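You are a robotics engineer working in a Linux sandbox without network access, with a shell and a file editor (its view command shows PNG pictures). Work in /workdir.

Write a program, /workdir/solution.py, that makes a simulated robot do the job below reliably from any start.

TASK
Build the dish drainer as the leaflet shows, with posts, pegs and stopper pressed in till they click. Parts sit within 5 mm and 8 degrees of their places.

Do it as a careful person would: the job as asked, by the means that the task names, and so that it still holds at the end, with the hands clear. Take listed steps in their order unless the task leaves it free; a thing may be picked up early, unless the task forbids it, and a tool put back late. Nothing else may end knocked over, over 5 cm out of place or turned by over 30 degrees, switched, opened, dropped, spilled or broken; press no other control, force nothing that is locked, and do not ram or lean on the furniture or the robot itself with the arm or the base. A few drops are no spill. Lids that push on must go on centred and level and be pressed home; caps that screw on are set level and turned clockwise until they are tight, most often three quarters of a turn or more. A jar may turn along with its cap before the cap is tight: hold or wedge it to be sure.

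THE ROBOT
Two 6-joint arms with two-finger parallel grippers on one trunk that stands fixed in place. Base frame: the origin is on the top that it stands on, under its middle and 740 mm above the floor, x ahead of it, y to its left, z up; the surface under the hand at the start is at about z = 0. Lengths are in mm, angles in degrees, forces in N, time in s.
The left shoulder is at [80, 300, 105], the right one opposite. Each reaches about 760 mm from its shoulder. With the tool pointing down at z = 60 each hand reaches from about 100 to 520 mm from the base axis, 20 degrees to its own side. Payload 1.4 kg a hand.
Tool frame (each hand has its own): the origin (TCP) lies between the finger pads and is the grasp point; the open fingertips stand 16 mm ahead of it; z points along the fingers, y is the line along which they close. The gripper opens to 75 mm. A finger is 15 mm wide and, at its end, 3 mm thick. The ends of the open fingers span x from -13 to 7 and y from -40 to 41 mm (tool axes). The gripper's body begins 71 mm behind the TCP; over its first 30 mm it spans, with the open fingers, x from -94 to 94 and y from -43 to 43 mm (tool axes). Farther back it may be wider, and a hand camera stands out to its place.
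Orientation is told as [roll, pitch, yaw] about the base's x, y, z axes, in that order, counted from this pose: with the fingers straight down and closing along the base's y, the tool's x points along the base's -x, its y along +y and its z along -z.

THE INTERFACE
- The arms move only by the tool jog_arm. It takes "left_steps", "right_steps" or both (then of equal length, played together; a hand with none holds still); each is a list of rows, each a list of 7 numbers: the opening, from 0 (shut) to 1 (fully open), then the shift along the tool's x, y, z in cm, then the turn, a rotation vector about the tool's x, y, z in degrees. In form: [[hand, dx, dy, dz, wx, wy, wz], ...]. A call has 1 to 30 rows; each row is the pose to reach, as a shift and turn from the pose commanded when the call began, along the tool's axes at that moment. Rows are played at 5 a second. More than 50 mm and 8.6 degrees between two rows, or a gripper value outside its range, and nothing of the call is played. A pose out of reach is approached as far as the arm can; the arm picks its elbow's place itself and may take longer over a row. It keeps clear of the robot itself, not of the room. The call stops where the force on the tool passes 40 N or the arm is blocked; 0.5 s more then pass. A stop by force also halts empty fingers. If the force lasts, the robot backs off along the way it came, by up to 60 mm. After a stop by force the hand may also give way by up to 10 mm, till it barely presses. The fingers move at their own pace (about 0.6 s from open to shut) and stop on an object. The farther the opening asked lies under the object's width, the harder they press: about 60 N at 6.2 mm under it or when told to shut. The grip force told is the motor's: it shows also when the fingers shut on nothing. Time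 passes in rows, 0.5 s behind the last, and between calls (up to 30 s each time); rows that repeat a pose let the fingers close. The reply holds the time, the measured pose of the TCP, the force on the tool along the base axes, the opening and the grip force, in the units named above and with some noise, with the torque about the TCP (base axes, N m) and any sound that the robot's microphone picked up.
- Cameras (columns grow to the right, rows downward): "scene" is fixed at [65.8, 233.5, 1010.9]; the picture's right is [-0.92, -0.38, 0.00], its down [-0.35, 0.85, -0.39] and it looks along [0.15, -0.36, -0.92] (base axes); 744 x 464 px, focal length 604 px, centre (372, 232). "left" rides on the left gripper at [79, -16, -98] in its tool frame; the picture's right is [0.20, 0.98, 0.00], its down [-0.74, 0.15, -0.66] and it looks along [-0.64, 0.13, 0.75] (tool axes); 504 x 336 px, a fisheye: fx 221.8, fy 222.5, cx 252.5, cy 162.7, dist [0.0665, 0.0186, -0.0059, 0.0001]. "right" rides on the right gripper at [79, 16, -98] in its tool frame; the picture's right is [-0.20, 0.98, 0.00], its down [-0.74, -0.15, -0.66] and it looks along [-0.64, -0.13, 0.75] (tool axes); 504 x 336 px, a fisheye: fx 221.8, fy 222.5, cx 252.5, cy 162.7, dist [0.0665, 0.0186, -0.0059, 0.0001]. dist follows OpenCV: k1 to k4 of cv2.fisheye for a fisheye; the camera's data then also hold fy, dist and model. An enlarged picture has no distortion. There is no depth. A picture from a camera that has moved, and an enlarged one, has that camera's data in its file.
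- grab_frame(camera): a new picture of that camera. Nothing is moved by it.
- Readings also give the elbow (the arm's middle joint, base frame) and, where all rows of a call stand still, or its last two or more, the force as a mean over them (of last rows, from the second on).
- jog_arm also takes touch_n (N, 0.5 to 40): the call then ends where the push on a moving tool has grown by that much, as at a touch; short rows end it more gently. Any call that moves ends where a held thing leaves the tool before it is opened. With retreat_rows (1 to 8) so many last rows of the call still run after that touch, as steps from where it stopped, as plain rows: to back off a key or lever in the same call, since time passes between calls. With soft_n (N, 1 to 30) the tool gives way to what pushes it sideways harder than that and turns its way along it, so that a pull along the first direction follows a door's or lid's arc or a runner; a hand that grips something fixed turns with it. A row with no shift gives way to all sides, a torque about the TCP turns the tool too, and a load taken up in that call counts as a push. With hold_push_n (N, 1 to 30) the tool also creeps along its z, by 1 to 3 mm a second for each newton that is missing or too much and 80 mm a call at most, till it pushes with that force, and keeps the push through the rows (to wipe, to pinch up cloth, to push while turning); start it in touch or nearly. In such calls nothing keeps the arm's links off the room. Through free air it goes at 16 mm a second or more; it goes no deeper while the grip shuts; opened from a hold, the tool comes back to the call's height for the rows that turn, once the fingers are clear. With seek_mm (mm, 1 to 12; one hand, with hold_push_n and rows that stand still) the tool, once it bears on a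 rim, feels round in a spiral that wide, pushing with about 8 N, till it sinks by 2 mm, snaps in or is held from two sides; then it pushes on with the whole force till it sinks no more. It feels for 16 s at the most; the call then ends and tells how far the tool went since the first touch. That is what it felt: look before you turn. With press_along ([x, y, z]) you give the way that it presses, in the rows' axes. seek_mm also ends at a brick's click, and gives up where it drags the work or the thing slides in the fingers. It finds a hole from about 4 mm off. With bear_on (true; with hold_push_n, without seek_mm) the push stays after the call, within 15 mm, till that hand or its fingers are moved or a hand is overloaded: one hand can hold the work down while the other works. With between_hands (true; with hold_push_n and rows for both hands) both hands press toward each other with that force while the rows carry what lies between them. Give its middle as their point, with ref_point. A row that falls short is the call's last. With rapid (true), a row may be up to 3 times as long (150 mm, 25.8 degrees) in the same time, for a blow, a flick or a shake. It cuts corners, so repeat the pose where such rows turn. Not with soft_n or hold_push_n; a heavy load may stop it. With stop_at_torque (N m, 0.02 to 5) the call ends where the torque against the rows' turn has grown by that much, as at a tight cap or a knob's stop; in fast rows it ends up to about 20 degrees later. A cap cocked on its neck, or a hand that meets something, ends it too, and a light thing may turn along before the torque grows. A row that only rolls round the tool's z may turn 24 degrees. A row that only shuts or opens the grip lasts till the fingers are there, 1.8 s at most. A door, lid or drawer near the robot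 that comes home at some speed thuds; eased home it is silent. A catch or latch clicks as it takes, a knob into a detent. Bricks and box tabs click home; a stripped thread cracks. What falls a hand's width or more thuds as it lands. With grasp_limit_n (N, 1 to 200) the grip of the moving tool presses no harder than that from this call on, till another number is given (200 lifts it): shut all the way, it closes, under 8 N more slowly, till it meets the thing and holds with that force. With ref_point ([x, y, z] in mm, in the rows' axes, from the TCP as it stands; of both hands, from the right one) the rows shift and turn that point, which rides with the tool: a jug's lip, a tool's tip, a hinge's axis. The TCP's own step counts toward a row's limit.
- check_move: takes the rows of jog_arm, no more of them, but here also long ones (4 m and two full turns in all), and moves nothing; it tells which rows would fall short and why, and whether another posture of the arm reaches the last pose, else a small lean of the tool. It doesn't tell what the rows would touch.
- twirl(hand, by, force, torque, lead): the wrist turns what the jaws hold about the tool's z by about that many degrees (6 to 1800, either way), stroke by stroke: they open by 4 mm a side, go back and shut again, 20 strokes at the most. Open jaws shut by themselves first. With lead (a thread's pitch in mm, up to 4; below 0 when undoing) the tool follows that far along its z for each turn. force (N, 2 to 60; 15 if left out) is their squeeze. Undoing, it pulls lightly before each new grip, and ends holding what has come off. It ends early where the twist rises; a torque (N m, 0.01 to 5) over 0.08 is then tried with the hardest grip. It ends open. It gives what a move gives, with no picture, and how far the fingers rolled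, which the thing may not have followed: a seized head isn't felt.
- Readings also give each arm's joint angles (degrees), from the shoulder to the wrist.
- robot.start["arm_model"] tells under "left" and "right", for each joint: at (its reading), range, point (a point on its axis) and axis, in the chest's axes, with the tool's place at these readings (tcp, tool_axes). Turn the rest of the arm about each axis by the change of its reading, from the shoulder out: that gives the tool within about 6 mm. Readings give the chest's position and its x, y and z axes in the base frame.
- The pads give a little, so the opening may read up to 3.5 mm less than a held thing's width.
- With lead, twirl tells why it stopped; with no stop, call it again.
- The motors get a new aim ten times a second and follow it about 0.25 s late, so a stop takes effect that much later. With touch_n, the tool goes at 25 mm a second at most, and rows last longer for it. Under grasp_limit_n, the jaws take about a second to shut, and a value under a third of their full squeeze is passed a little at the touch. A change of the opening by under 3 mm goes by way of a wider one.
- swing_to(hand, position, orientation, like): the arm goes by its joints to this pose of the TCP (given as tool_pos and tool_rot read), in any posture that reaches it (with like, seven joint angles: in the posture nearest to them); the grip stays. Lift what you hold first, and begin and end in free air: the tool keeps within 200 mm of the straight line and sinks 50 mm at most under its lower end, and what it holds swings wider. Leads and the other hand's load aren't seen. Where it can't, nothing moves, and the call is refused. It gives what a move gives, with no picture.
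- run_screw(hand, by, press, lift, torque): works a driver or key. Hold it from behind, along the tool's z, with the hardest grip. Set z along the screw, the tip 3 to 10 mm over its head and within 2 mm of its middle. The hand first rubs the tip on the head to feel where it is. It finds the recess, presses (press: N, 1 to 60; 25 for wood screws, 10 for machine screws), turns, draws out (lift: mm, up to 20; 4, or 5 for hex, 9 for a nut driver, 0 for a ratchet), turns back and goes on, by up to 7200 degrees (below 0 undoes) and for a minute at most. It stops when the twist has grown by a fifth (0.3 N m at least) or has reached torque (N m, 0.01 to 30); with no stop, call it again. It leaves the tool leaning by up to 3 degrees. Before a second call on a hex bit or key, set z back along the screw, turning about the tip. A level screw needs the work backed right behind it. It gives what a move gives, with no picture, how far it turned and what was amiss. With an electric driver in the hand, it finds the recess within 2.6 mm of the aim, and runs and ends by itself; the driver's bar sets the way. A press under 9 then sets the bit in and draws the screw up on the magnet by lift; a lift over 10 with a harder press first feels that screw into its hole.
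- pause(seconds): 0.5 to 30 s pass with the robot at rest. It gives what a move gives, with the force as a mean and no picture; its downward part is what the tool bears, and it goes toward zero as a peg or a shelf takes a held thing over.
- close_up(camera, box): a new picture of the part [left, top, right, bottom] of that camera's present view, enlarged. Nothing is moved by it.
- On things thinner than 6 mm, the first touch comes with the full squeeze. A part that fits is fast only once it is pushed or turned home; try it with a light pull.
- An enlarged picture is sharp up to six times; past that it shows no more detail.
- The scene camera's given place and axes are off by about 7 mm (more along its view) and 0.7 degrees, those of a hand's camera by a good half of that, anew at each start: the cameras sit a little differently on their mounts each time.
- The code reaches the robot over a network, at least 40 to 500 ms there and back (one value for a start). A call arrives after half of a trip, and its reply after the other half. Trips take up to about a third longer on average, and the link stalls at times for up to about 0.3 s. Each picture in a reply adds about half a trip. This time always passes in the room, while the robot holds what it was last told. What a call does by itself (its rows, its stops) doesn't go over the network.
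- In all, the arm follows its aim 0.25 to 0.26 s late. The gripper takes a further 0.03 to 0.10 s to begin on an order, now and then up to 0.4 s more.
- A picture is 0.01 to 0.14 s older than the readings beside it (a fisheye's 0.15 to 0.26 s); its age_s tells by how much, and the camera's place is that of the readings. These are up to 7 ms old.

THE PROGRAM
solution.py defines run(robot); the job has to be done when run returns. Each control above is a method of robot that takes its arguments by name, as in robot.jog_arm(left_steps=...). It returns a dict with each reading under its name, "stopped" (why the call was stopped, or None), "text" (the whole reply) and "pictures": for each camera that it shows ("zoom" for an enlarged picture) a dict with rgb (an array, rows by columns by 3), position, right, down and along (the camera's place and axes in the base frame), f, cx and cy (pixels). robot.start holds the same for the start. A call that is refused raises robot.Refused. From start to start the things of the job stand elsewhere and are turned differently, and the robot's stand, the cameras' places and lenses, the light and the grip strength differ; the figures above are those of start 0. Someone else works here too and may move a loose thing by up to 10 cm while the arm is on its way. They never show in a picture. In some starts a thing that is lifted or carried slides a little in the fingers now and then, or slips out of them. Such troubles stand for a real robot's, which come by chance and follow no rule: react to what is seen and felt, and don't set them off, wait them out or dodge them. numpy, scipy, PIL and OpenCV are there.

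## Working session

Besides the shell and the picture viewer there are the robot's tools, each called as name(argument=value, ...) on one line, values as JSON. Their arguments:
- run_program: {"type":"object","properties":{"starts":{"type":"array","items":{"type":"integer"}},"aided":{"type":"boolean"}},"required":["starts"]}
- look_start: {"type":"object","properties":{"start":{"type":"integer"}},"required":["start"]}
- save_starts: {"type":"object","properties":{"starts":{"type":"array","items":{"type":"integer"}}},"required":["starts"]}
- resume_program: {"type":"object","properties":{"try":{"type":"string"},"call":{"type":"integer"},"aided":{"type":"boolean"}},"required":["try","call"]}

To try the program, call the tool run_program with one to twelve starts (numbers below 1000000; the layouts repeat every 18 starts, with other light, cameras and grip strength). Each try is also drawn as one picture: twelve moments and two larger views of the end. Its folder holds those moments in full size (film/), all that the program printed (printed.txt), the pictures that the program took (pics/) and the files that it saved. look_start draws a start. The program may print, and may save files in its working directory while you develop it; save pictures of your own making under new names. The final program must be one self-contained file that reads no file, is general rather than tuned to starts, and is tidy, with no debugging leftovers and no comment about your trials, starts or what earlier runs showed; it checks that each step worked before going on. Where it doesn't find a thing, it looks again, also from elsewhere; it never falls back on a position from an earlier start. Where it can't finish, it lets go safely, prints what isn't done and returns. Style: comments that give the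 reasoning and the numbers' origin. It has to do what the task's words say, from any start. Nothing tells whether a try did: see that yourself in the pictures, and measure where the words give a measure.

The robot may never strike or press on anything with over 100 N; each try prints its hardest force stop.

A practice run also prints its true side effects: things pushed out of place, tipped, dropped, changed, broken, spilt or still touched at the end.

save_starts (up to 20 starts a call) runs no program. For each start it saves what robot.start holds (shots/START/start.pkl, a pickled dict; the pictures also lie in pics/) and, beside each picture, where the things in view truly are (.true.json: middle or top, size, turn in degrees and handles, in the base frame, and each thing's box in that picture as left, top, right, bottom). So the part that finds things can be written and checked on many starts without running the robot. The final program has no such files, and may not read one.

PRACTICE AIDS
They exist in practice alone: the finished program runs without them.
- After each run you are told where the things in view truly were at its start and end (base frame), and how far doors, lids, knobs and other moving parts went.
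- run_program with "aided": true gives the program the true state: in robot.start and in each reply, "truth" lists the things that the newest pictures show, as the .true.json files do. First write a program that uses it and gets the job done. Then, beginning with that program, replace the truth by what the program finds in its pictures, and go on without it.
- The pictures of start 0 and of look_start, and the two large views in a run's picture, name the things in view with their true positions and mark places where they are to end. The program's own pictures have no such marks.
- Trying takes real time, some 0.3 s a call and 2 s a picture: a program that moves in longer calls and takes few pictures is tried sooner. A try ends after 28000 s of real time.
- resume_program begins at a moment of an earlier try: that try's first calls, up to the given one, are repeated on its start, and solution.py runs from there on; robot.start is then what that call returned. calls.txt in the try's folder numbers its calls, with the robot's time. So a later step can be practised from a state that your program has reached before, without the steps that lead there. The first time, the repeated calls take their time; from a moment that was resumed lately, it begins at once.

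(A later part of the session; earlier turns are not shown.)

run_program(starts=[159,160,161,162,164,165,167,168,169,170,171,172])

```text
start 159: the program ran to its end; ended at 887 s after 400 calls; force stops 0; side effects: none; picture: runs/042_start159/film.png
truly, at the start (base frame, mm): drip tray middle [405.0, -304.0, 11.0], turned -88.0 degrees; plate hoop middle [310.0, -614.0, 47.0], turned 8.0 degrees; plate hoop middle [346.0, -609.0, 47.0], turned 8.0 degrees; plate hoop middle [382.0, -604.0, 47.0], turned 8.0 degrees; plate hoop middle [417.0, -599.0, 47.0], turned 8.0 degrees; plate hoop middle [453.0, -594.0, 47.0], turned 8.0 degrees; plate hoop middle [489.0, -589.0, 47.0], turned 8.0 degrees; cutlery cup middle [242.0, -557.0, 40.0], turned -3.0 degrees; cutlery cup middle [104.0, -528.0, 40.0], turned 157.0 degrees; long rail middle [171.0, -322.0, 7.0], turned -87.0 degrees; short rail middle [402.0, -105.0, 7.0], turned -2.0 degrees; long rail middle [247.0, -306.0, 7.0], turned -91.0 degrees; short rail middle [162.0, -94.0, 7.0], turned 165.0 degrees; corner post middle [287.0, -11.0, 50.0], turned 90.0 degrees; corner post middle [331.0, -11.0, 50.0], turned 90.0 degrees; corner post middle [375.0, -11.0, 50.0], turned 90.0 degrees
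truly, at the end (base frame, mm): drip tray middle [405.0, -304.0, 11.0], turned -88.0 degrees; plate hoop middle [406.0, -321.0, 47.0], turned 92.0 degrees; plate hoop middle [405.0, -294.0, 47.0], turned 92.0 degrees; plate hoop middle [404.0, -267.0, 47.0], turned 92.0 degrees; plate hoop middle [404.0, -240.0, 47.0], turned 92.0 degrees; plate hoop middle [403.0, -213.0, 47.0], turned 92.0 degrees; plate hoop middle [402.0, -186.0, 47.0], turned 92.0 degrees; cutlery cup middle [443.0, -406.0, 45.0], turned -88.0 degrees; cutlery cup middle [375.0, -409.0, 45.0], turned -88.0 degrees; long rail middle [323.0, -306.0, 68.0], turned 92.0 degrees; short rail middle [409.0, -448.0, 82.0], turned 2.0 degrees; long rail middle [488.0, -301.0, 68.0], turned 92.0 degrees; short rail middle [400.0, -161.0, 82.0], turned -178.0 degrees; corner post middle [493.0, -444.0, 50.0], turned 56.0 degrees; corner post middle [327.0, -450.0, 50.0], turned 62.0 degrees; corner post middle [483.0, -158.0, 50.0], turned 93.0 degrees
The dish drainer is built.

start 160: the program ran to its end; ended at 1025 s after 425 calls; force stops 0; side effects: none; picture: runs/042_start160/film.png
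truly, at the start (base frame, mm): drip tray middle [412.0, -256.0, 11.0], turned -87.0 degrees; plate hoop middle [307.0, -591.0, 47.0], turned -9.0 degrees; plate hoop middle [342.0, -597.0, 47.0], turned -9.0 degrees; plate hoop middle [378.0, -603.0, 47.0], turned -9.0 degrees; plate hoop middle [413.0, -609.0, 47.0], turned -9.0 degrees; plate hoop middle [449.0, -615.0, 47.0], turned -9.0 degrees; plate hoop middle [484.0, -621.0, 47.0], turned -9.0 degrees; cutlery cup middle [89.0, -445.0, 40.0], turned 64.0 degrees; cutlery cup middle [202.0, -629.0, 40.0], turned 146.0 degrees; long rail middle [199.0, -303.0, 7.0], turned -92.0 degrees; short rail middle [132.0, -161.0, 7.0], turned -96.0 degrees; long rail middle [261.0, -317.0, 7.0], turned -84.0 degrees; short rail middle [396.0, -66.0, 7.0], turned 0.0 degrees; corner post middle [146.0, -22.0, 50.0], turned 91.0 degrees; corner post middle [190.0, -22.0, 50.0], turned 91.0 degrees; corner post middle [234.0, -21.0, 50.0], turned 91.0 degrees
truly, at the end (base frame, mm): drip tray middle [412.0, -256.0, 11.0], turned -87.0 degrees; plate hoop middle [407.0, -138.0, 47.0], turned 93.0 degrees; plate hoop middle [407.0, -165.0, 47.0], turned 93.0 degrees; plate hoop middle [410.0, -193.0, 47.0], turned 93.0 degrees; plate hoop middle [411.0, -219.0, 47.0], turned 93.0 degrees; plate hoop middle [412.0, -246.0, 47.0], turned 93.0 degrees; plate hoop middle [413.0, -273.0, 47.0], turned 92.0 degrees; cutlery cup middle [450.0, -358.0, 45.0], turned 93.0 degrees; cutlery cup middle [383.0, -361.0, 45.0], turned -87.0 degrees; long rail middle [330.0, -259.0, 68.0], turned -87.0 degrees; short rail middle [418.0, -399.0, 82.0], turned -177.0 degrees; long rail middle [494.0, -253.0, 68.0], turned -87.0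 degrees; short rail middle [405.0, -113.0, 82.0], turned 2.0 degrees; corner post middle [501.0, -395.0, 50.0], turned -12.0 degrees; corner post middle [335.0, -403.0, 50.0], turned -50.0 degrees; corner post middle [488.0, -109.0, 50.0], turned 86.0 degrees
stopper: not where it was: stopper
stopper: no way to take the stopper
stopper: no way to take the stopper
stopper: no way to take the stopper
stopper: no way to take the stopper
stopper: no way to take the stopper
stopper: no way to take the stopper
stopper: no way to take the stopper
stopper: no way to take the stopper
Not mounted: stopper

start 161: the program ran to its end; ended at 989 s after 442 calls; force stops 0; side effects: none; picture: runs/042_start161/film.png
truly, at the start (base frame, mm): drip tray middle [364.0, -259.0, 11.0], turned -90.0 degrees; plate hoop middle [236.0, -557.0, 47.0], turned 2.0 degrees; plate hoop middle [272.0, -556.0, 47.0], turned 2.0 degrees; plate hoop middle [307.0, -555.0, 47.0], turned 2.0 degrees; plate hoop middle [343.0, -554.0, 47.0], turned 2.0 degrees; plate hoop middle [379.0, -553.0, 47.0], turned 2.0 degrees; plate hoop middle [415.0, -552.0, 47.0], turned 2.0 degrees; cutlery cup middle [144.0, -433.0, 40.0], turned -10.0 degrees; cutlery cup middle [96.0, -579.0, 40.0], turned 125.0 degrees; long rail middle [168.0, -171.0, 7.0], turned 84.0 degrees; short rail middle [326.0, -54.0, 7.0], turned -2.0 degrees; long rail middle [225.0, -279.0, 7.0], turned -88.0 degrees; short rail middle [350.0, -10.0, 7.0], turned 2.0 degrees; corner post middle [218.0, 56.0, 50.0], turned 90.0 degrees; corner post middle [262.0, 57.0, 50.0], turned 90.0 degrees; corner post middle [306.0, 57.0, 50.0], turned 90.0 degrees
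truly, at the end (base frame, mm): drip tray middle [364.0, -259.0, 11.0], turned -90.0 degrees; plate hoop middle [364.0, -276.0, 47.0], turned 89.0 degrees; plate hoop middle [365.0, -248.0, 47.0], turned 90.0 degrees; plate hoop middle [365.0, -221.0, 47.0], turned 90.0 degrees; plate hoop middle [365.0, -194.0, 47.0], turned 90.0 degrees; plate hoop middle [366.0, -168.0, 47.0], turned 90.0 degrees; plate hoop middle [366.0, -140.0, 47.0], turned 90.0 degrees; cutlery cup middle [397.0, -363.0, 45.0], turned -90.0 degrees; cutlery cup middle [329.0, -362.0, 45.0], turned -91.0 degrees; long rail middle [447.0, -259.0, 68.0], turned -90.0 degrees; short rail middle [365.0, -116.0, 82.0], turned -1.0 degrees; long rail middle [281.0, -258.0, 68.0], turned -91.0 degrees; short rail middle [363.0, -401.0, 82.0], turned 0.0 degrees; corner post middle [446.0, -402.0, 50.0], turned 60.0 degrees; corner post middle [280.0, -401.0, 50.0], turned 53.0 degrees; corner post middle [448.0, -116.0, 50.0], turned 90.0 degrees
cup: not where it was: cup
long rail: the long rail slipped out of the fingers
The dish drainer is built.

start 162: the program ran to its end; ended at 1079 s after 450 calls; force stops 0; side effects: none; picture: runs/042_start162/film.png
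truly, at the start (base frame, mm): drip tray middle [406.0, -110.0, 11.0], turned -93.0 degrees; plate hoop middle [303.0, -387.0, 47.0], turned 8.0 degrees; plate hoop middle [339.0, -382.0, 47.0], turned 8.0 degrees; plate hoop middle [375.0, -377.0, 47.0], turned 8.0 degrees; plate hoop middle [410.0, -372.0, 47.0], turned 8.0 degrees; plate hoop middle [446.0, -367.0, 47.0], turned 8.0 degrees; plate hoop middle [482.0, -362.0, 47.0], turned 8.0 degrees; cutlery cup middle [122.0, -25.0, 40.0], turned -28.0 degrees; cutlery cup middle [116.0, -112.0, 40.0], turned -62.0 degrees; long rail middle [231.0, -123.0, 7.0], turned -90.0 degrees; short rail middle [414.0, 89.0, 7.0], turned -6.0 degrees; long rail middle [267.0, -110.0, 7.0], turned -90.0 degrees; short rail middle [396.0, 134.0, 7.0], turned 0.0 degrees; corner post middle [230.0, 187.0, 50.0], turned 94.0 degrees; corner post middle [274.0, 190.0, 50.0], turned 94.0 degrees; corner post middle [318.0, 193.0, 50.0], turned 94.0 degrees
truly, at the end (base frame, mm): drip tray middle [410.0, -109.0, 11.0], turned -92.0 degrees; plate hoop middle [409.0, -126.0, 47.0], turned 88.0 degrees; plate hoop middle [410.0, -99.0, 47.0], turned 88.0 degrees; plate hoop middle [412.0, -72.0, 47.0], turned 88.0 degrees; plate hoop middle [413.0, -45.0, 47.0], turned 88.0 degrees; plate hoop middle [413.0, -18.0, 47.0], turned 88.0 degrees; plate hoop middle [415.0, 9.0, 47.0], turned 88.0 degrees; cutlery cup middle [439.0, -213.0, 45.0], turned -92.0 degrees; cutlery cup middle [371.0, -210.0, 45.0], turned -92.0 degrees; long rail middle [493.0, -112.0, 68.0], turned -92.0 degrees; short rail middle [404.0, -252.0, 82.0], turned -2.0 degrees; long rail middle [327.0, -106.0, 68.0], turned -92.0 degrees; short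 rail middle [415.0, 35.0, 82.0], turned -2.0 degrees; corner post middle [488.0, -255.0, 50.0], turned 16.0 degrees; corner post middle [322.0, -248.0, 50.0], turned 27.0 degrees; corner post middle [498.0, 31.0, 50.0], turned 72.0 degrees
long rail: the long rail slipped out of the fingers
The dish drainer is built.

start 164: the program ran to its end; ended at 2018 s after 809 calls; force stops 0; side effects: wf bowl0 was pushed out of place; wf bowl2 was pushed out of place; wf bowl1 was pushed out of place; picture: runs/042_start164/film.png
truly, at the start (base frame, mm): drip tray middle [411.0, -210.0, 11.0], turned -90.0 degrees; plate hoop middle [346.0, -503.0, 47.0], turned 3.0 degrees; plate hoop middle [382.0, -501.0, 47.0], turned 3.0 degrees; plate hoop middle [418.0, -500.0, 47.0], turned 3.0 degrees; plate hoop middle [454.0, -498.0, 47.0], turned 3.0 degrees; plate hoop middle [490.0, -496.0, 47.0], turned 3.0 degrees; plate hoop middle [526.0, -495.0, 47.0], turned 3.0 degrees; cutlery cup middle [248.0, -504.0, 40.0], turned -86.0 degrees; cutlery cup middle [142.0, -475.0, 40.0], turned -129.0 degrees; long rail middle [189.0, -218.0, 7.0], turned -95.0 degrees; short rail middle [308.0, -9.0, 7.0], turned -175.0 degrees; long rail middle [256.0, -258.0, 7.0], turned -84.0 degrees; short rail middle [408.0, 54.0, 7.0], turned -8.0 degrees; corner post middle [296.0, 122.0, 50.0], turned 87.0 degrees; corner post middle [340.0, 120.0, 50.0], turned 87.0 degrees; corner post middle [384.0, 118.0, 50.0], turned 87.0 degrees
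truly, at the end (base frame, mm): drip tray middle [453.0, 75.0, 24.0], turned -95.0 degrees; plate hoop middle [453.0, 54.0, 59.0], turned 85.0 degrees; plate hoop middle [456.0, 81.0, 61.0], turned 85.0 degrees; plate hoop middle [457.0, 108.0, 62.0], turned 85.0 degrees; plate hoop middle [460.0, 134.0, 64.0], turned 85.0 degrees; plate hoop middle [462.0, 161.0, 66.0], turned 85.0 degrees; plate hoop middle [464.0, 188.0, 67.0], turned 85.0 degrees; cutlery cup middle [393.0, -116.0, 31.0], turned 101.0 degrees; cutlery cup middle [525.0, -37.0, 46.0], turned -92.0 degrees; long rail middle [457.0, -341.0, 7.0], turned 170.0 degrees; short rail middle [273.0, 37.0, 7.0], turned -147.0 degrees; long rail middle [315.0, -166.0, 7.0], turned 130.0 degrees; short rail middle [419.0, 170.0, 9.0], turned 24.0 degrees; corner post middle [525.0, -76.0, 51.0], turned 1.0 degrees; corner post middle [360.0, -63.0, 57.0], turned 3.0 degrees; corner post middle [549.0, 208.0, 68.0], turned 9.0 degrees
long rail: the long rail does not go in
long rail: the long rail does not go in
long rail: the tray has been moved
long rail: not found: short rail
long rail: no free way for the right arm
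long rail: no free way for the right arm
long rail: no free way for the right arm
long rail: no free way for the right arm
long rail: no free way for the right arm
long rail: no free way for the right arm
long rail: no free way for the right arm
long rail: not found: short rail
long rail: no free way for the right arm
long rail: no free way for the right arm
long rail: no free way for the right arm
long rail: not found: long rail
long rail: no free way for the right arm
Stopped: one try after another has failed
Not mounted: long rail, long rail, short rail, short rail

start 165: the program ran to its end; ended at 947 s after 387 calls; force stops 0; side effects: none; picture: runs/042_start165/film.png
truly, at the start (base frame, mm): drip tray middle [354.0, -351.0, 11.0], turned -86.0 degrees; plate hoop middle [259.0, -601.0, 47.0], turned 3.0 degrees; plate hoop middle [295.0, -599.0, 47.0], turned 3.0 degrees; plate hoop middle [331.0, -597.0, 47.0], turned 3.0 degrees; plate hoop middle [366.0, -595.0, 47.0], turned 3.0 degrees; plate hoop middle [402.0, -594.0, 47.0], turned 3.0 degrees; plate hoop middle [438.0, -592.0, 47.0], turned 3.0 degrees; cutlery cup middle [96.0, -581.0, 40.0], turned 134.0 degrees; cutlery cup middle [315.0, -706.0, 40.0], turned 88.0 degrees; long rail middle [181.0, -360.0, 7.0], turned -89.0 degrees; short rail middle [-14.0, -210.0, 7.0], turned -90.0 degrees; long rail middle [217.0, -360.0, 7.0], turned -90.0 degrees; short rail middle [349.0, -130.0, 7.0], turned -1.0 degrees; corner post middle [231.0, -61.0, 50.0], turned 94.0 degrees; corner post middle [275.0, -58.0, 50.0], turned 94.0 degrees; corner post middle [319.0, -55.0, 50.0], turned 94.0 degrees
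truly, at the end (base frame, mm): drip tray middle [354.0, -351.0, 11.0], turned -86.0 degrees; plate hoop middle [355.0, -368.0, 47.0], turned 94.0 degrees; plate hoop middle [353.0, -341.0, 47.0], turned 94.0 degrees; plate hoop middle [351.0, -314.0, 47.0], turned 94.0 degrees; plate hoop middle [349.0, -287.0, 47.0], turned 94.0 degrees; plate hoop middle [348.0, -260.0, 47.0], turned 94.0 degrees; plate hoop middle [346.0, -233.0, 47.0], turned 95.0 degrees; cutlery cup middle [395.0, -451.0, 45.0], turned 94.0 degrees; cutlery cup middle [327.0, -457.0, 45.0], turned 96.0 degrees; long rail middle [437.0, -344.0, 68.0], turned 94.0 degrees; short rail middle [344.0, -208.0, 82.0], turned -176.0 degrees; long rail middle [271.0, -357.0, 68.0], turned -86.0 degrees; short rail middle [365.0, -494.0, 82.0], turned 4.0 degrees; corner post middle [447.0, -487.0, 50.0], turned 50.0 degrees; corner post middle [282.0, -499.0, 50.0], turned 49.0 degrees; corner post middle [426.0, -202.0, 50.0], turned 88.0 degrees
The dish drainer is built.

start 167: the program ran to its end; ended at 901 s after 406 calls; force stops 0; side effects: none; picture: runs/042_start167/film.png
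truly, at the start (base frame, mm): drip tray middle [363.0, -258.0, 11.0], turned -87.0 degrees; plate hoop middle [223.0, -551.0, 47.0], turned 4.0 degrees; plate hoop middle [259.0, -548.0, 47.0], turned 4.0 degrees; plate hoop middle [295.0, -545.0, 47.0], turned 4.0 degrees; plate hoop middle [331.0, -542.0, 47.0], turned 4.0 degrees; plate hoop middle [367.0, -540.0, 47.0], turned 4.0 degrees; plate hoop middle [403.0, -537.0, 47.0], turned 4.0 degrees; cutlery cup middle [109.0, -419.0, 40.0], turned 40.0 degrees; cutlery cup middle [109.0, -523.0, 40.0], turned -21.0 degrees; long rail middle [151.0, -157.0, 7.0], turned 85.0 degrees; short rail middle [336.0, -54.0, 7.0], turned 2.0 degrees; long rail middle [210.0, -245.0, 7.0], turned -86.0 degrees; short rail middle [346.0, -16.0, 7.0], turned 0.0 degrees; corner post middle [298.0, 33.0, 50.0], turned 89.0 degrees; corner post middle [342.0, 33.0, 50.0], turned 89.0 degrees; corner post middle [386.0, 32.0, 50.0], turned 89.0 degrees
truly, at the end (base frame, mm): drip tray middle [364.0, -258.0, 11.0], turned -87.0 degrees; plate hoop middle [365.0, -275.0, 47.0], turned 94.0 degrees; plate hoop middle [363.0, -248.0, 47.0], turned 94.0 degrees; plate hoop middle [362.0, -221.0, 47.0], turned 93.0 degrees; plate hoop middle [361.0, -194.0, 47.0], turned 93.0 degrees; plate hoop middle [359.0, -167.0, 47.0], turned 94.0 degrees; plate hoop middle [358.0, -140.0, 47.0], turned 94.0 degrees; cutlery cup middle [336.0, -364.0, 45.0], turned -87.0 degrees; cutlery cup middle [405.0, -359.0, 45.0], turned -87.0 degrees; long rail middle [281.0, -262.0, 68.0], turned 93.0 degrees; short rail middle [373.0, -400.0, 82.0], turned 4.0 degrees; long rail middle [446.0, -252.0, 68.0], turned 93.0 degrees; short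 rail middle [355.0, -115.0, 82.0], turned 3.0 degrees; corner post middle [456.0, -395.0, 50.0], turned 64.0 degrees; corner post middle [290.0, -405.0, 50.0], turned 49.0 degrees; corner post middle [438.0, -110.0, 50.0], turned 94.0 degrees
stopper: out of reach
The dish drainer is built.

start 168: the program ran to its end; ended at 934 s after 399 calls; force stops 0; side effects: none; picture: runs/042_start168/film.png
truly, at the start (base frame, mm): drip tray middle [401.0, -317.0, 11.0], turned -88.0 degrees; plate hoop middle [313.0, -579.0, 47.0], turned -14.0 degrees; plate hoop middle [348.0, -587.0, 47.0], turned -14.0 degrees; plate hoop middle [383.0, -596.0, 47.0], turned -14.0 degrees; plate hoop middle [418.0, -604.0, 47.0], turned -14.0 degrees; plate hoop middle [453.0, -613.0, 47.0], turned -14.0 degrees; plate hoop middle [488.0, -621.0, 47.0], turned -14.0 degrees; cutlery cup middle [161.0, -370.0, 40.0], turned -81.0 degrees; cutlery cup middle [196.0, -590.0, 40.0], turned 85.0 degrees; long rail middle [219.0, -327.0, 7.0], turned -90.0 degrees; short rail middle [384.0, -119.0, 7.0], turned 5.0 degrees; long rail middle [257.0, -328.0, 7.0], turned -92.0 degrees; short rail middle [325.0, -64.0, 7.0], turned -1.0 degrees; corner post middle [210.0, -4.0, 50.0], turned 98.0 degrees; corner post middle [253.0, 3.0, 50.0], turned 98.0 degrees; corner post middle [297.0, 9.0, 50.0], turned 98.0 degrees
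truly, at the end (base frame, mm): drip tray middle [401.0, -316.0, 11.0], turned -88.0 degrees; plate hoop middle [398.0, -198.0, 47.0], turned 92.0 degrees; plate hoop middle [399.0, -225.0, 47.0], turned 92.0 degrees; plate hoop middle [400.0, -252.0, 47.0], turned 92.0 degrees; plate hoop middle [400.0, -279.0, 47.0], turned 92.0 degrees; plate hoop middle [401.0, -309.0, 47.0], turned 92.0 degrees; plate hoop middle [402.0, -333.0, 47.0], turned 91.0 degrees; cutlery cup middle [369.0, -420.0, 45.0], turned -88.0 degrees; cutlery cup middle [439.0, -420.0, 45.0], turned 91.0 degrees; long rail middle [484.0, -314.0, 68.0], turned -88.0 degrees; short rail middle [397.0, -173.0, 82.0], turned 2.0 degrees; long rail middle [318.0, -318.0, 68.0], turned 91.0 degrees; short rail middle [406.0, -459.0, 82.0], turned 2.0 degrees; corner post middle [488.0, -457.0, 50.0], turned 55.0 degrees; corner post middle [322.0, -462.0, 50.0], turned 49.0 degrees; corner post middle [480.0, -171.0, 50.0], turned 93.0 degrees
The dish drainer is built.

start 169: the program ran to its end; ended at 1096 s after 463 calls; force stops 0; side effects: none; picture: runs/042_start169/film.png
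truly, at the start (base frame, mm): drip tray middle [389.0, -220.0, 11.0], turned -86.0 degrees; plate hoop middle [316.0, -458.0, 47.0], turned 0.0 degrees; plate hoop middle [352.0, -458.0, 47.0], turned 0.0 degrees; plate hoop middle [388.0, -458.0, 47.0], turned 0.0 degrees; plate hoop middle [424.0, -458.0, 47.0], turned 0.0 degrees; plate hoop middle [460.0, -458.0, 47.0], turned 0.0 degrees; plate hoop middle [496.0, -458.0, 47.0], turned 0.0 degrees; cutlery cup middle [415.0, -565.0, 40.0], turned 111.0 degrees; cutlery cup middle [191.0, -487.0, 40.0], turned 15.0 degrees; long rail middle [240.0, -158.0, 7.0], turned 88.0 degrees; short rail middle [410.0, -19.0, 7.0], turned -2.0 degrees; long rail middle [171.0, -214.0, 7.0], turned 95.0 degrees; short rail middle [386.0, 31.0, 7.0], turned -1.0 degrees; corner post middle [206.0, 80.0, 50.0], turned 91.0 degrees; corner post middle [250.0, 80.0, 50.0], turned 91.0 degrees; corner post middle [294.0, 81.0, 50.0], turned 91.0 degrees
truly, at the end (base frame, mm): drip tray middle [389.0, -220.0, 11.0], turned -86.0 degrees; plate hoop middle [390.0, -237.0, 47.0], turned 94.0 degrees; plate hoop middle [388.0, -210.0, 47.0], turned 94.0 degrees; plate hoop middle [386.0, -183.0, 47.0], turned 94.0 degrees; plate hoop middle [385.0, -156.0, 47.0], turned 94.0 degrees; plate hoop middle [383.0, -129.0, 47.0], turned 94.0 degrees; plate hoop middle [380.0, -103.0, 47.0], turned 94.0 degrees; cutlery cup middle [362.0, -326.0, 45.0], turned -86.0 degrees; cutlery cup middle [430.0, -320.0, 45.0], turned 94.0 degrees; long rail middle [471.0, -214.0, 68.0], turned -86.0 degrees; short rail middle [400.0, -363.0, 82.0], turned 4.0 degrees; long rail middle [305.0, -226.0, 68.0], turned 94.0 degrees; short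 rail middle [378.0, -77.0, 82.0], turned 4.0 degrees; corner post middle [482.0, -356.0, 50.0], turned 65.0 degrees; corner post middle [316.0, -368.0, 50.0], turned 65.0 degrees; corner post middle [461.0, -71.0, 50.0], turned 96.0 degrees
The dish drainer is built.

start 170: the program ran to its end; ended at 1238 s after 537 calls; force stops 0; side effects: wf spout tipped; wf spout was pushed out of place; picture: runs/042_start170/film.png
truly, at the start (base frame, mm): drip tray middle [412.0, -67.0, 11.0], turned -92.0 degrees; plate hoop middle [248.0, -361.0, 47.0], turned 17.0 degrees; plate hoop middle [282.0, -351.0, 47.0], turned 17.0 degrees; plate hoop middle [317.0, -341.0, 47.0], turned 17.0 degrees; plate hoop middle [351.0, -330.0, 47.0], turned 17.0 degrees; plate hoop middle [386.0, -320.0, 47.0], turned 17.0 degrees; plate hoop middle [420.0, -310.0, 47.0], turned 17.0 degrees; cutlery cup middle [156.0, -355.0, 40.0], turned 15.0 degrees; cutlery cup middle [79.0, -136.0, 40.0], turned -133.0 degrees; long rail middle [188.0, -18.0, 7.0], turned -96.0 degrees; short rail middle [422.0, 131.0, 7.0], turned -5.0 degrees; long rail middle [271.0, -37.0, 7.0], turned -91.0 degrees; short rail middle [323.0, 198.0, 7.0], turned -4.0 degrees; corner post middle [374.0, 278.0, 50.0], turned 84.0 degrees; corner post middle [418.0, 273.0, 50.0], turned 84.0 degrees; corner post middle [461.0, 269.0, 50.0], turned 84.0 degrees
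truly, at the end (base frame, mm): drip tray middle [414.0, -67.0, 11.0], turned -92.0 degrees; plate hoop middle [413.0, -84.0, 47.0], turned 88.0 degrees; plate hoop middle [414.0, -57.0, 47.0], turned 88.0 degrees; plate hoop middle [415.0, -31.0, 47.0], turned 88.0 degrees; plate hoop middle [415.0, -3.0, 47.0], turned 88.0 degrees; plate hoop middle [417.0, 23.0, 47.0], turned 88.0 degrees; plate hoop middle [417.0, 51.0, 47.0], turned 88.0 degrees; cutlery cup middle [375.0, -169.0, 45.0], turned 88.0 degrees; cutlery cup middle [443.0, -173.0, 45.0], turned -92.0 degrees; long rail middle [496.0, -70.0, 68.0], turned -92.0 degrees; short rail middle [408.0, -210.0, 82.0], turned -2.0 degrees; long rail middle [331.0, -64.0, 68.0], turned -92.0 degrees; short rail middle [419.0, 76.0, 82.0], turned -2.0 degrees; corner post middle [491.0, -213.0, 50.0], turned 27.0 degrees; corner post middle [325.0, -207.0, 50.0], turned -3.0 degrees; corner post middle [502.0, 73.0, 50.0], turned 34.0 degrees
stopper: not where it was: stopper
post: not where it was: post
The dish drainer is built.

start 171: the program ran to its end; ended at 968 s after 388 calls; force stops 0; side effects: none; picture: runs/042_start171/film.png
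truly, at the start (base frame, mm): drip tray middle [410.0, -209.0, 11.0], turned -87.0 degrees; plate hoop middle [276.0, -496.0, 47.0], turned 11.0 degrees; plate hoop middle [311.0, -490.0, 47.0], turned 11.0 degrees; plate hoop middle [347.0, -483.0, 47.0], turned 11.0 degrees; plate hoop middle [382.0, -476.0, 47.0], turned 11.0 degrees; plate hoop middle [418.0, -470.0, 47.0], turned 11.0 degrees; plate hoop middle [453.0, -463.0, 47.0], turned 11.0 degrees; cutlery cup middle [169.0, -406.0, 40.0], turned 24.0 degrees; cutlery cup middle [169.0, -512.0, 40.0], turned -59.0 degrees; long rail middle [206.0, -155.0, 7.0], turned -95.0 degrees; short rail middle [396.0, -13.0, 7.0], turned 0.0 degrees; long rail middle [256.0, -101.0, 7.0], turned 91.0 degrees; short rail middle [396.0, 34.0, 7.0], turned 0.0 degrees; corner post middle [262.0, 88.0, 50.0], turned 90.0 degrees; corner post middle [306.0, 88.0, 50.0], turned 90.0 degrees; corner post middle [350.0, 87.0, 50.0], turned 90.0 degrees
truly, at the end (base frame, mm): drip tray middle [411.0, -209.0, 11.0], turned -87.0 degrees; plate hoop middle [412.0, -226.0, 47.0], turned 94.0 degrees; plate hoop middle [411.0, -199.0, 47.0], turned 93.0 degrees; plate hoop middle [409.0, -171.0, 47.0], turned 93.0 degrees; plate hoop middle [407.0, -145.0, 47.0], turned 94.0 degrees; plate hoop middle [405.0, -118.0, 47.0], turned 94.0 degrees; plate hoop middle [404.0, -91.0, 47.0], turned 93.0 degrees; cutlery cup middle [451.0, -310.0, 45.0], turned 94.0 degrees; cutlery cup middle [382.0, -314.0, 45.0], turned -87.0 degrees; long rail middle [494.0, -204.0, 68.0], turned 93.0 degrees; short rail middle [402.0, -66.0, 82.0], turned 3.0 degrees; long rail middle [328.0, -214.0, 68.0], turned 93.0 degrees; short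 rail middle [420.0, -352.0, 82.0], turned 3.0 degrees; corner post middle [502.0, -347.0, 50.0], turned 71.0 degrees; corner post middle [336.0, -356.0, 50.0], turned 65.0 degrees; corner post middle [485.0, -61.0, 50.0], turned 94.0 degrees
The dish drainer is built.

start 172: the program ran to its end; ended at 1192 s after 537 calls; force stops 0; side effects: none; picture: runs/042_start172/film.png
truly, at the start (base frame, mm): drip tray middle [399.0, -71.0, 11.0], turned -89.0 degrees; plate hoop middle [380.0, -347.0, 47.0], turned 0.0 degrees; plate hoop middle [416.0, -347.0, 47.0], turned 0.0 degrees; plate hoop middle [452.0, -347.0, 47.0], turned 0.0 degrees; plate hoop middle [488.0, -347.0, 47.0], turned 0.0 degrees; plate hoop middle [524.0, -346.0, 47.0], turned 0.0 degrees; plate hoop middle [560.0, -346.0, 47.0], turned 0.0 degrees; cutlery cup middle [152.0, -77.0, 40.0], turned 1.0 degrees; cutlery cup middle [291.0, -383.0, 40.0], turned 25.0 degrees; long rail middle [223.0, -55.0, 7.0], turned -90.0 degrees; short rail middle [354.0, 285.0, 7.0], turned 3.0 degrees; long rail middle [267.0, -60.0, 7.0], turned -90.0 degrees; short rail middle [406.0, 141.0, 7.0], turned -174.0 degrees; corner post middle [363.0, 202.0, 50.0], turned 92.0 degrees; corner post middle [407.0, 203.0, 50.0], turned 92.0 degrees; corner post middle [451.0, 204.0, 50.0], turned 92.0 degrees
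truly, at the end (base frame, mm): drip tray middle [401.0, -72.0, 11.0], turned -89.0 degrees; plate hoop middle [402.0, -89.0, 47.0], turned 91.0 degrees; plate hoop middle [401.0, -61.0, 47.0], turned -89.0 degrees; plate hoop middle [401.0, -35.0, 47.0], turned 91.0 degrees; plate hoop middle [400.0, -8.0, 47.0], turned 91.0 degrees; plate hoop middle [399.0, 19.0, 47.0], turned 91.0 degrees; plate hoop middle [399.0, 46.0, 47.0], turned 91.0 degrees; cutlery cup middle [437.0, -175.0, 45.0], turned -89.0 degrees; cutlery cup middle [369.0, -177.0, 45.0], turned 91.0 degrees; long rail middle [484.0, -70.0, 68.0], turned -89.0 degrees; short rail middle [397.0, 71.0, 82.0], turned 1.0 degrees; long rail middle [318.0, -74.0, 68.0], turned -89.0 degrees; short rail middle [404.0, -214.0, 82.0], turned -179.0 degrees; corner post middle [487.0, -213.0, 50.0], turned 40.0 degrees; corner post middle [321.0, -217.0, 50.0], turned 46.0 degrees; corner post middle [481.0, 73.0, 50.0], turned 76.0 degrees
hoop: the hoop slipped out of the fingers
hoop: not where it was: hoop
hoop: not where it was: hoop
hoop: the hoop slipped out of the fingers
long rail: out of reach
The dish drainer is built.
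```

```bash
cd /workdir; awk '/MARK done 14 /,0' runs/042_start164/log.txt | grep -v " lag \|lead\| try " | cut -c1-210 | head -150
```

```text
[310 1164] MARK done 14 cup
[311 1171] PLAN long rail right 7.6 [-97.3    0.    19.86] [-0.5   0.   -0.87] [ 269.29 -261.55   -0.07] [0. 0. 1.] 18 
[312 1173]  near 1.0 19.7
[312 1174]   route 3 0 9.7 [ 9.7  19.71] [109.67  45.79] 123 False
[314 1182]   see right tray 0.71 325 [-0.16  0.04 -0.55 -0.15 -0.03  0.04] [ 424.28 -212.19   -0.99] True
[314 1182]   see right rack 0.93 68 [ 0.06  1.95 -1.46  0.1   0.09  0.17] [ 449.62 -503.82    0.04] True
[314 1182]   see right long rail 1.0 62 [-0.39  0.25 -0.06 -0.02  0.01 -0.02] [ 202.41 -221.83    0.01] True
[314 1182]   WIDER long rail 0.06 6
[314 1182]   see right long rail 0.5 48 [  0.08 -12.5   -1.72   0.09  -0.29   0.24] [ 281.36 -260.13   -1.74] True
[314 1182]  pre [ -0.6  -12.1    1.37  -0.06  -0.53  -0.47]
[316 1186]   see right tray 0.72 324 [ 0.58  0.03 -0.19  0.01 -0.02 -0.08] [ 424.8  -213.77   -0.7 ] True
[316 1186]   see right long rail 1.0 67 [-0.2   0.28  0.03 -0.01 -0.   -0.  ] [ 202.39 -221.87    0.  ] True
[316 1186]   see right long rail 0.77 85 [ 0.01  0.17 -0.11 -0.   -0.09 -0.11] [ 281.32 -260.16   -1.84] True
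[316 1187]  pre [-0.16  1.7   0.64 -0.45 -0.22 -0.04]
[317 1191]  at [ 0.21 -0.24 -0.36  0.01  0.24 -0.1 ] [-1.1  0.6  1.2]
[318 1193]  shut 17.0 [ 0.06 -0.11 -0.26  0.03  0.14  0.05] [-2.1 -0.6  0.4]
[319 1195]  put cost [2.82]
[319 1195]  near 1.4 16.2
[319 1197]   route 3 2.5 16.2 [19.67 16.19] [ 40.3 124.4] 160 True
[322 1215]   WIDER tray 0.02 3
[322 1215]   see right tray 0.61 134 [-17.35  20.76   0.97  -0.02   0.4   -7.82] [ 445.45 -196.9    -0.1 ] True
[322 1216]   see right long rail 0.62 36 [ 0.1   0.4  -0.31  0.06 -0.07  0.19] [ 508.   -215.87  107.36] True
[322 1216]  tips [[8.1, 1.1, 48.8], [11.0, -39.2, 44.9]] 2.15
[324 1220]   see scene tray 0.44 158 [ 0.06  0.38  0.11  0.02 -0.02  0.  ] [ 445.45 -196.9    -0.09] False
[324 1221]   see scene long rail 0.68 141 [ 0.22 -0.04 -0.26  0.06  0.18 -0.14] [ 507.95 -216.12  107.13] True
[324 1221]  above [[8.2, 0.8, 48.1], [11.0, -39.1, 45.1]] 2.01
[324 1221]   route 3 0 25.6 [40.   28.83] [265.05 350.  ] 350 False
[327 1232]   see left tray 0.78 523 [-0.61  1.9   2.26  0.18 -0.07  0.28] [ 446.17 -197.56    0.19] True
[327 1232]   see left rack 0.91 117 [ 0.61 -0.14  1.08 -0.11 -0.02  0.06] [ 449.27 -504.6     0.05] True
[327 1232]   see left long rail 1.0 51 [-0.03  0.11 -0.02 -0.   -0.01  0.02] [ 202.55 -222.14   -0.  ] True
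[327 1232]   see left short rail 1.0 73 [-0.12 -0.46 -0.34 -0.01  0.03 -0.04] [322.92 -13.72   0.01] True
[327 1232]   see left tray 0.77 131 [-0.14  0.01  0.14  0.05 -0.    0.05] [ 446.12 -196.98    0.16] True
[327 1232]   see left long rail 0.11 7 [-0.03 -0.12 -0.3   0.02  0.19 -0.08] [ 508.1  -216.19  106.53] False
[328 1236]   see left tray 0.99 76 [ 0.1  -0.12  0.05 -0.14 -0.06 -0.03] [ 446.   -197.07    0.19] True
[328 1236]   see left long rail 0.01 3 [-0.09 -0.33 -0.83 -0.04  0.34 -0.14] [ 508.02 -216.28  106.53] False
[328 1236]  aside [[8.2, 0.1, 47.4], [11.0, -39.3, 44.2]] 1.74 True
[329 1240]  aim  [[0.3, -2.0, 36.2], [0.3, -1.3, 35.4]]
[330 1243]   see right tray 0.67 141 [-0.99  0.18 -0.01  0.07  0.1   0.06] [ 446.03 -197.04    0.16] True
[330 1244]  tips [[1.1, -2.2, 36.3], [1.1, -1.2, 35.0]] 1.73
[331 1247]  aim  [[-0.2, -2.7, 38.7], [-0.2, -1.6, 38.2]]
[332 1249]   see right tray 0.73 151 [-0.34 -0.09 -0.16  0.02  0.03  0.  ] [ 446.02 -197.04    0.13] True
[332 1249]  tips [[0.1, -2.6, 38.9], [0.1, -1.5, 38.2]] 1.72
[333 1252]  aim  [[0.1, -0.7, 41.8], [0.1, 0.3, 40.1]]
[334 1254]   see right tray 0.69 136 [-0.14 -0.03 -0.08 -0.02  0.02  0.03] [ 446.02 -197.04    0.12] True
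[334 1255]  tips [[0.2, -0.7, 42.0], [0.2, 0.3, 40.1]] 1.72
[335 1262]   text {'touch_n': 12} | 
[336 1264]   see right tray 0.72 141 [ 0.33  0.05 -1.4  -0.14 -0.18 -0.06] [ 446.02 -197.01    0.11] True
[336 1265]   see right long rail 0.71 52 [ 0.09  0.35 -0.22  0.02  0.08  0.17] [ 529.98 -204.99   85.28] True
[338 1271]   see scene tray 0.87 310 [ 0.48 -0.12 -0.52 -0.19 -0.09 -0.06] [ 445.87 -197.42   -0.13] True
[338 1272]   see scene long rail 0.59 125 [ 0.2   0.1  -0.06  0.01  0.29 -0.14] [ 529.99 -205.65   84.95] True
[338 1272]  above [[-4.4, 1.0, 20.2], [-4.3, 0.3, 29.4]] 1.2
[339 1275]   see left tray 0.8 146 [-0.   -0.15 -0.08  0.   -0.01  0.1 ] [ 445.87 -197.45   -0.06] True
[339 1275]   see left long rail 0.07 4 [-0.03  0.12  0.65  0.04 -0.23  0.06] [ 529.98 -205.66   85.01] False
[339 1276]  half [[-4.4, 1.0, 20.1], [-4.3, 0.4, 29.4]] [ 3.7 -0.9  5.2]
[339 1276]  in [[-4.5, 1.0, 19.2], [-4.4, 0.4, 27.2]] [ 3.7 -0.9  5.2] False
[342 1284]   see right tray 0.67 126 [-0.59 -0.    0.21 -0.03  0.09  0.02] [ 445.99 -197.14   -0.04] True
[342 1285]   see right long rail 0.68 50 [ 0.02  0.13  0.11 -0.04  0.07  0.07] [ 529.77 -205.5   106.41] True
[342 1286]  tips [[-4.3, 0.6, 41.6], [-4.2, -0.2, 50.7]] 1.35
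[344 1291]   see scene tray 0.89 350 [ 0.42 -0.09 -0.11 -0.08 -0.05 -0.05] [ 445.82 -197.49   -0.07] True
[344 1291]   see scene long rail 0.62 132 [ 0.19  0.08 -0.08  0.05  0.19 -0.1 ] [ 529.72 -206.03  106.27] True
[344 1292]  above [[-4.2, 0.5, 41.1], [-4.1, -0.0, 51.1]] 1.22
[345 1295]   see left tray 0.82 579 [ 0.01 -0.2  -0.31  0.06  0.01  0.08] [ 445.83 -197.53   -0.13] True
[345 1295]   see left rack 0.88 115 [ 0.06 -0.07  0.41 -0.04 -0.01  0.02] [ 449.15 -504.66    0.06] True
[345 1295]   see left long rail 1.0 49 [-0.1   0.17  0.07 -0.   -0.01  0.05] [ 202.5  -222.14   -0.01] True
[345 1295]   see left short rail 0.99 72 [-0.14 -0.41 -0.15 -0.    0.01 -0.02] [323.01 -13.85  -0.  ] True
[345 1295]   see left tray 0.82 156 [-0.08 -0.01  0.02  0.02  0.    0.08] [ 445.89 -197.33   -0.17] True
[345 1295]   see left long rail 0.0 0 [-0.02  0.01 -0.01  0.    0.    0.  ] [ 529.75 -205.88  106.25] False
[346 1299]   see left tray 0.96 74 [ 0.11 -0.08  0.09 -0.03 -0.05 -0.05] [ 445.83 -197.38   -0.11] True
[346 1299]   see left long rail 0.01 4 [-0.15  0.   -0.26  0.02  0.09  0.01] [ 529.71 -205.92  106.26] False
[346 1300]  aside [[-4.2, 0.5, 41.0], [-4.0, 0.1, 51.1]] 1.15 True
[347 1303]  aim  [[0.5, -0.4, 38.2], [0.5, -0.1, 36.9]]
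[348 1305]   see right tray 0.67 139 [-0.31  0.38 -0.03  0.03  0.04 -0.05] [ 445.84 -197.36   -0.12] True
[348 1305]  tips [[0.6, -0.6, 38.2], [0.6, -0.5, 36.7]] 1.13
[349 1313]   text {'touch_n': 12} | 
[350 1316]   see right tray 0.7 134 [ 0.83 -0.05 -1.29 -0.12 -0.25 -0.02] [ 445.85 -197.35   -0.13] True
[350 1316]   see right long rail 0.68 49 [ 0.05 -0.02 -0.06  0.04 -0.05  0.  ] [ 530.53 -204.34   84.3 ] True
[352 1323]   see scene tray 0.87 314 [ 0.06  0.04 -0.03 -0.05 -0.02 -0.01] [ 445.87 -197.41   -0.12] True
[352 1324]   see scene long rail 0.61 128 [ 0.04  0.04 -0.17  0.    0.15 -0.07] [ 530.55 -204.45   84.13] True
[352 1324]  above [[-5.7, 1.8, 18.3], [-5.5, 0.3, 29.7]] 1.1
[353 1328]   see left tray 0.77 147 [-0.14 -0.1  -0.08  0.01  0.01  0.06] [ 445.86 -197.39   -0.1 ] True
[353 1328]   see left long rail 0.08 5 [ 0.01  0.06  0.39  0.04 -0.14  0.03] [ 530.54 -204.42   84.16] False
[353 1328]  half [[-5.7, 1.8, 18.2], [-5.5, 0.3, 29.8]] [ 3.9 -0.6  5.2]
[353 1328]  in [[-5.3, 1.8, 17.5], [-5.1, 0.3, 27.6]] [ 3.9 -0.6  5.2] False
[356 1337]   see right tray 0.67 125 [-0.07 -0.01  0.08 -0.01  0.04  0.06] [ 445.87 -197.41   -0.09] True
[356 1337]   see right long rail 0.65 48 [ 0.1   0.07 -0.02  0.01 -0.03  0.03] [ 531.03 -204.5   109.18] True
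[356 1338]  tips [[-5.8, 1.9, 44.3], [-5.6, 0.7, 53.7]] 1.39
[358 1344]   see scene tray 0.9 352 [ 0.12  0.12 -0.06 -0.03 -0.03 -0.  ] [ 445.95 -197.53   -0.09] True
[358 1345]   see scene long rail 0.61 132 [ 0.04  0.03 -0.07  0.    0.1  -0.05] [ 531.08 -204.66  109.12] True
[358 1345]  above [[-5.7, 1.7, 44.0], [-5.6, 0.8, 54.0]] 1.26
[359 1348]   see left tray 0.8 580 [-0.44  0.08 -0.15  0.04 -0.01 -0.03] [ 446.   -197.39   -0.17] True
[359 1348]   see left rack 0.92 120 [ 0.05  0.09 -0.01 -0.01 -0.01  0.  ] [ 449.15 -504.5     0.06] True
[359 1348]   see left long rail 1.0 49 [ 0.04 -0.01 -0.02 -0.   -0.    0.  ] [ 202.48 -222.1    -0.02] True
[359 1348]   see left short rail 1.0 73 [-0.03 -0.16 -0.12 -0.    0.01 -0.02] [323.16 -13.96  -0.02] True
[359 1348]   see left tray 0.82 162 [-0.16  0.04  0.05  0.01  0.    0.02] [ 446.03 -197.4    -0.1 ] True
[359 1348]   see left long rail 0.0 0 [ 0.   -0.   -0.01 -0.    0.   -0.  ] [ 531.14 -204.58  109.15] False
[360 1351]   see left tray 0.98 82 [ 0.15 -0.08  0.14 -0.01 -0.05 -0.06] [ 445.96 -197.44   -0.03] True
[360 1352]   see left long rail 0.01 4 [ 0.19 -0.12 -0.16 -0.03  0.07 -0.06] [ 531.11 -204.62  109.16] False
[360 1352]  aside [[-5.7, 1.9, 43.9], [-5.6, 0.7, 54.0]] 1.18 True
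[361 1356]  aim  [[0.3, -0.4, 36.7], [0.3, -0.5, 35.1]]
[362 1359]   see right tray 0.69 146 [-0.28  0.15  0.26 -0.02  0.09  0.01] [ 445.98 -197.45   -0.01] True
[362 1360]  tips [[0.5, -0.5, 36.7], [0.5, -0.5, 34.8]] 1.17
[363 1367]   text {'touch_n': 12} | 
[364 1370]   see right tray 0.68 136 [ 0.45 -0.08 -1.52 -0.1  -0.23  0.02] [ 445.99 -197.44   -0.02] True
[364 1370]   see right long rail 0.68 48 [ 0.08 -0.04 -0.05  0.03 -0.03  0.  ] [ 530.49 -205.58   85.25] True
[366 1377]   see scene tray 0.87 315 [ 0.07  0.01 -0.04 -0.05 -0.02 -0.  ] [ 445.99 -197.49   -0.02] True
[366 1377]   see scene long rail 0.6 126 [ 0.05 -0.02 -0.28 -0.02  0.13 -0.05] [ 530.46 -205.67   84.96] True
[366 1377]  above [[-4.5, 1.4, 19.8], [-4.4, 0.5, 29.8]] 1.13
[367 1381]   see left tray 0.82 157 [-0.14 -0.04  0.01  0.01 -0.01  0.02] [ 445.98 -197.47    0.01] True
[367 1381]   see left long rail 0.08 5 [-0.06  0.06  0.24  0.03 -0.08  0.03] [ 530.45 -205.65   84.99] False
[367 1382]  half [[-4.5, 1.5, 19.8], [-4.4, 0.5, 29.8]] [ 5.  -0.8  4.2]
[367 1382]  in [[-4.5, 1.6, 18.8], [-4.4, 0.4, 27.6]] [ 5.  -0.8  4.2] False
[370 1392]   see right tray 0.69 130 [-0.31  0.07 -0.02 -0.02  0.02  0.04] [ 446.11 -197.26    0.  ] True
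[370 1393]   see right long rail 0.67 48 [ 0.11  0.07 -0.04  0.01 -0.02  0.05] [ 530.44 -205.04  108.87] True
[370 1393]  tips [[-5.0, 0.8, 44.7], [-4.9, 0.3, 52.6]] 1.38
[372 1400]   see scene tray 0.89 351 [ 0.3  -0.05 -0.07 -0.03 -0.02 -0.02] [ 446.   -197.51   -0.01] True
[372 1400]   see scene long rail 0.62 132 [ 0.01  0.03 -0.04 -0.01  0.09 -0.05] [ 530.41 -205.29  108.79] True
[372 1400]  above [[-5.0, 0.8, 44.5], [-4.9, 0.4, 52.7]] 1.25
[373 1403]   see left tray 0.82 579 [ 0.03 -0.07 -0.11  0.05 -0.01  0.04] [ 446.01 -197.56   -0.04] True
[373 1403]   see left rack 0.92 121 [-0.04 -0.03  0.2  -0.02 -0.01  0.  ] [ 449.02 -504.68    0.07] True
[373 1403]   see left long rail 1.0 49 [-0.01  0.09  0.02 -0.   -0.    0.01] [ 202.5  -222.15   -0.02] True
[373 1403]   see left short rail 1.0 73 [-0.05 -0.24 -0.09 -0.    0.01 -0.03] [323.28 -14.07  -0.03] True
[373 1403]   see left tray 0.77 153 [-0.07 -0.01  0.04  0.03  0.01  0.02] [ 446.05 -197.52   -0.03] True
[373 1403]   see left long rail 0.01 1 [-0.02 -0.09 -0.39 -0.02  0.15 -0.04] [ 530.43 -205.31  108.81] False
[374 1406]   see left tray 0.99 80 [ 0.15 -0.09  0.13 -0.01 -0.04 -0.07] [ 445.98 -197.56    0.02] True
[374 1406]   see left long rail 0.01 4 [-0.01  0.01  0.01  0.01 -0.01  0.01] [ 530.4  -205.35  108.81] False
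[374 1407]  aside [[-5.0, 0.9, 44.4], [-4.9, 0.5, 52.7]] 1.18 True
[375 1410]  aim  [[0.2, -1.7, 37.7], [0.3, -1.1, 35.9]]
[376 1413]   see right tray 0.72 151 [-0.07  0.19 -0.    0.03  0.01 -0.03] [ 445.98 -197.57    0.01] True
[376 1414]  tips [[0.3, -1.8, 37.7], [0.3, -1.3, 35.9]] 1.17
[377 1418]  aim  [[-0.2, -0.6, 40.2], [-0.2, -0.4, 39.2]]
[378 1420]   see right tray 0.68 139 [-0.07 -0.1  -0.05 -0.02  0.03  0.06] [ 445.98 -197.57    0.01] True
[378 1420]  tips [[-0.1, -0.7, 40.3], [-0.1, -0.2, 39.2]] 1.17
[379 1429]   text {'touch_n': 12} | 
[380 1432]   see right tray 0.72 138 [ 0.41 -0.21 -1.27 -0.1  -0.24  0.04] [ 445.99 -197.56    0.01] True
[380 1432]   see right long rail 0.71 50 [ 0.1  -0.02  0.    0.01 -0.03  0.  ] [ 530.97 -205.29   84.92] True
[382 1438]   see scene tray 0.87 319 [ 0.02  0.05 -0.   -0.03 -0.   -0.01] [ 446.01 -197.6     0.01] True
[382 1438]   see scene long rail 0.6 126 [ 0.01  0.01 -0.17 -0.01  0.1  -0.05] [ 530.98 -205.34   84.75] True
[382 1439]  above [[-5.1, 1.6, 19.2], [-4.9, 1.2, 29.9]] 1.11
[383 1442]   see left tray 0.78 149 [0.03 0.08 0.13 0.02 0.   0.01] [ 446.02 -197.58    0.03] True
[383 1442]   see left long rail 0.13 8 [ 0.01  0.04  0.26  0.03 -0.09  0.02] [ 530.98 -205.32   84.77] False
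[383 1442]  half [[-5.1, 1.6, 19.2], [-4.9, 1.2, 29.8]] [ 4.  -0.7  5.6]
[383 1442]  in [[-5.1, 1.6, 18.4], [-4.9, 0.9, 27.8]] [ 4.  -0.7  5.6] False
[385 1448] TROUBLE the long rail does not go in
[385 1448] MARK trouble
[390 1456]  put cost [3.6]
[390 1456]  near 1.2 16.1
[390 1456]   route 3 0 27.9 [28.67 40.  ] [350.99 264.55] 351 False
[391 1461]   route 1 0 16.1 [40.   16.08] [209.06 125.5 ] 209 True
[393 1468]   see right tray 0.71 142 [ 0.57  0.64 -0.21  0.01 -0.01 -0.01] [ 446.46 -198.06    0.01] True
[393 1468]   see right long rail 0.65 47 [ 0.19 -0.01 -0.05 -0.02 -0.03 -0.05] [ 529.13 -210.36  104.33] True
```

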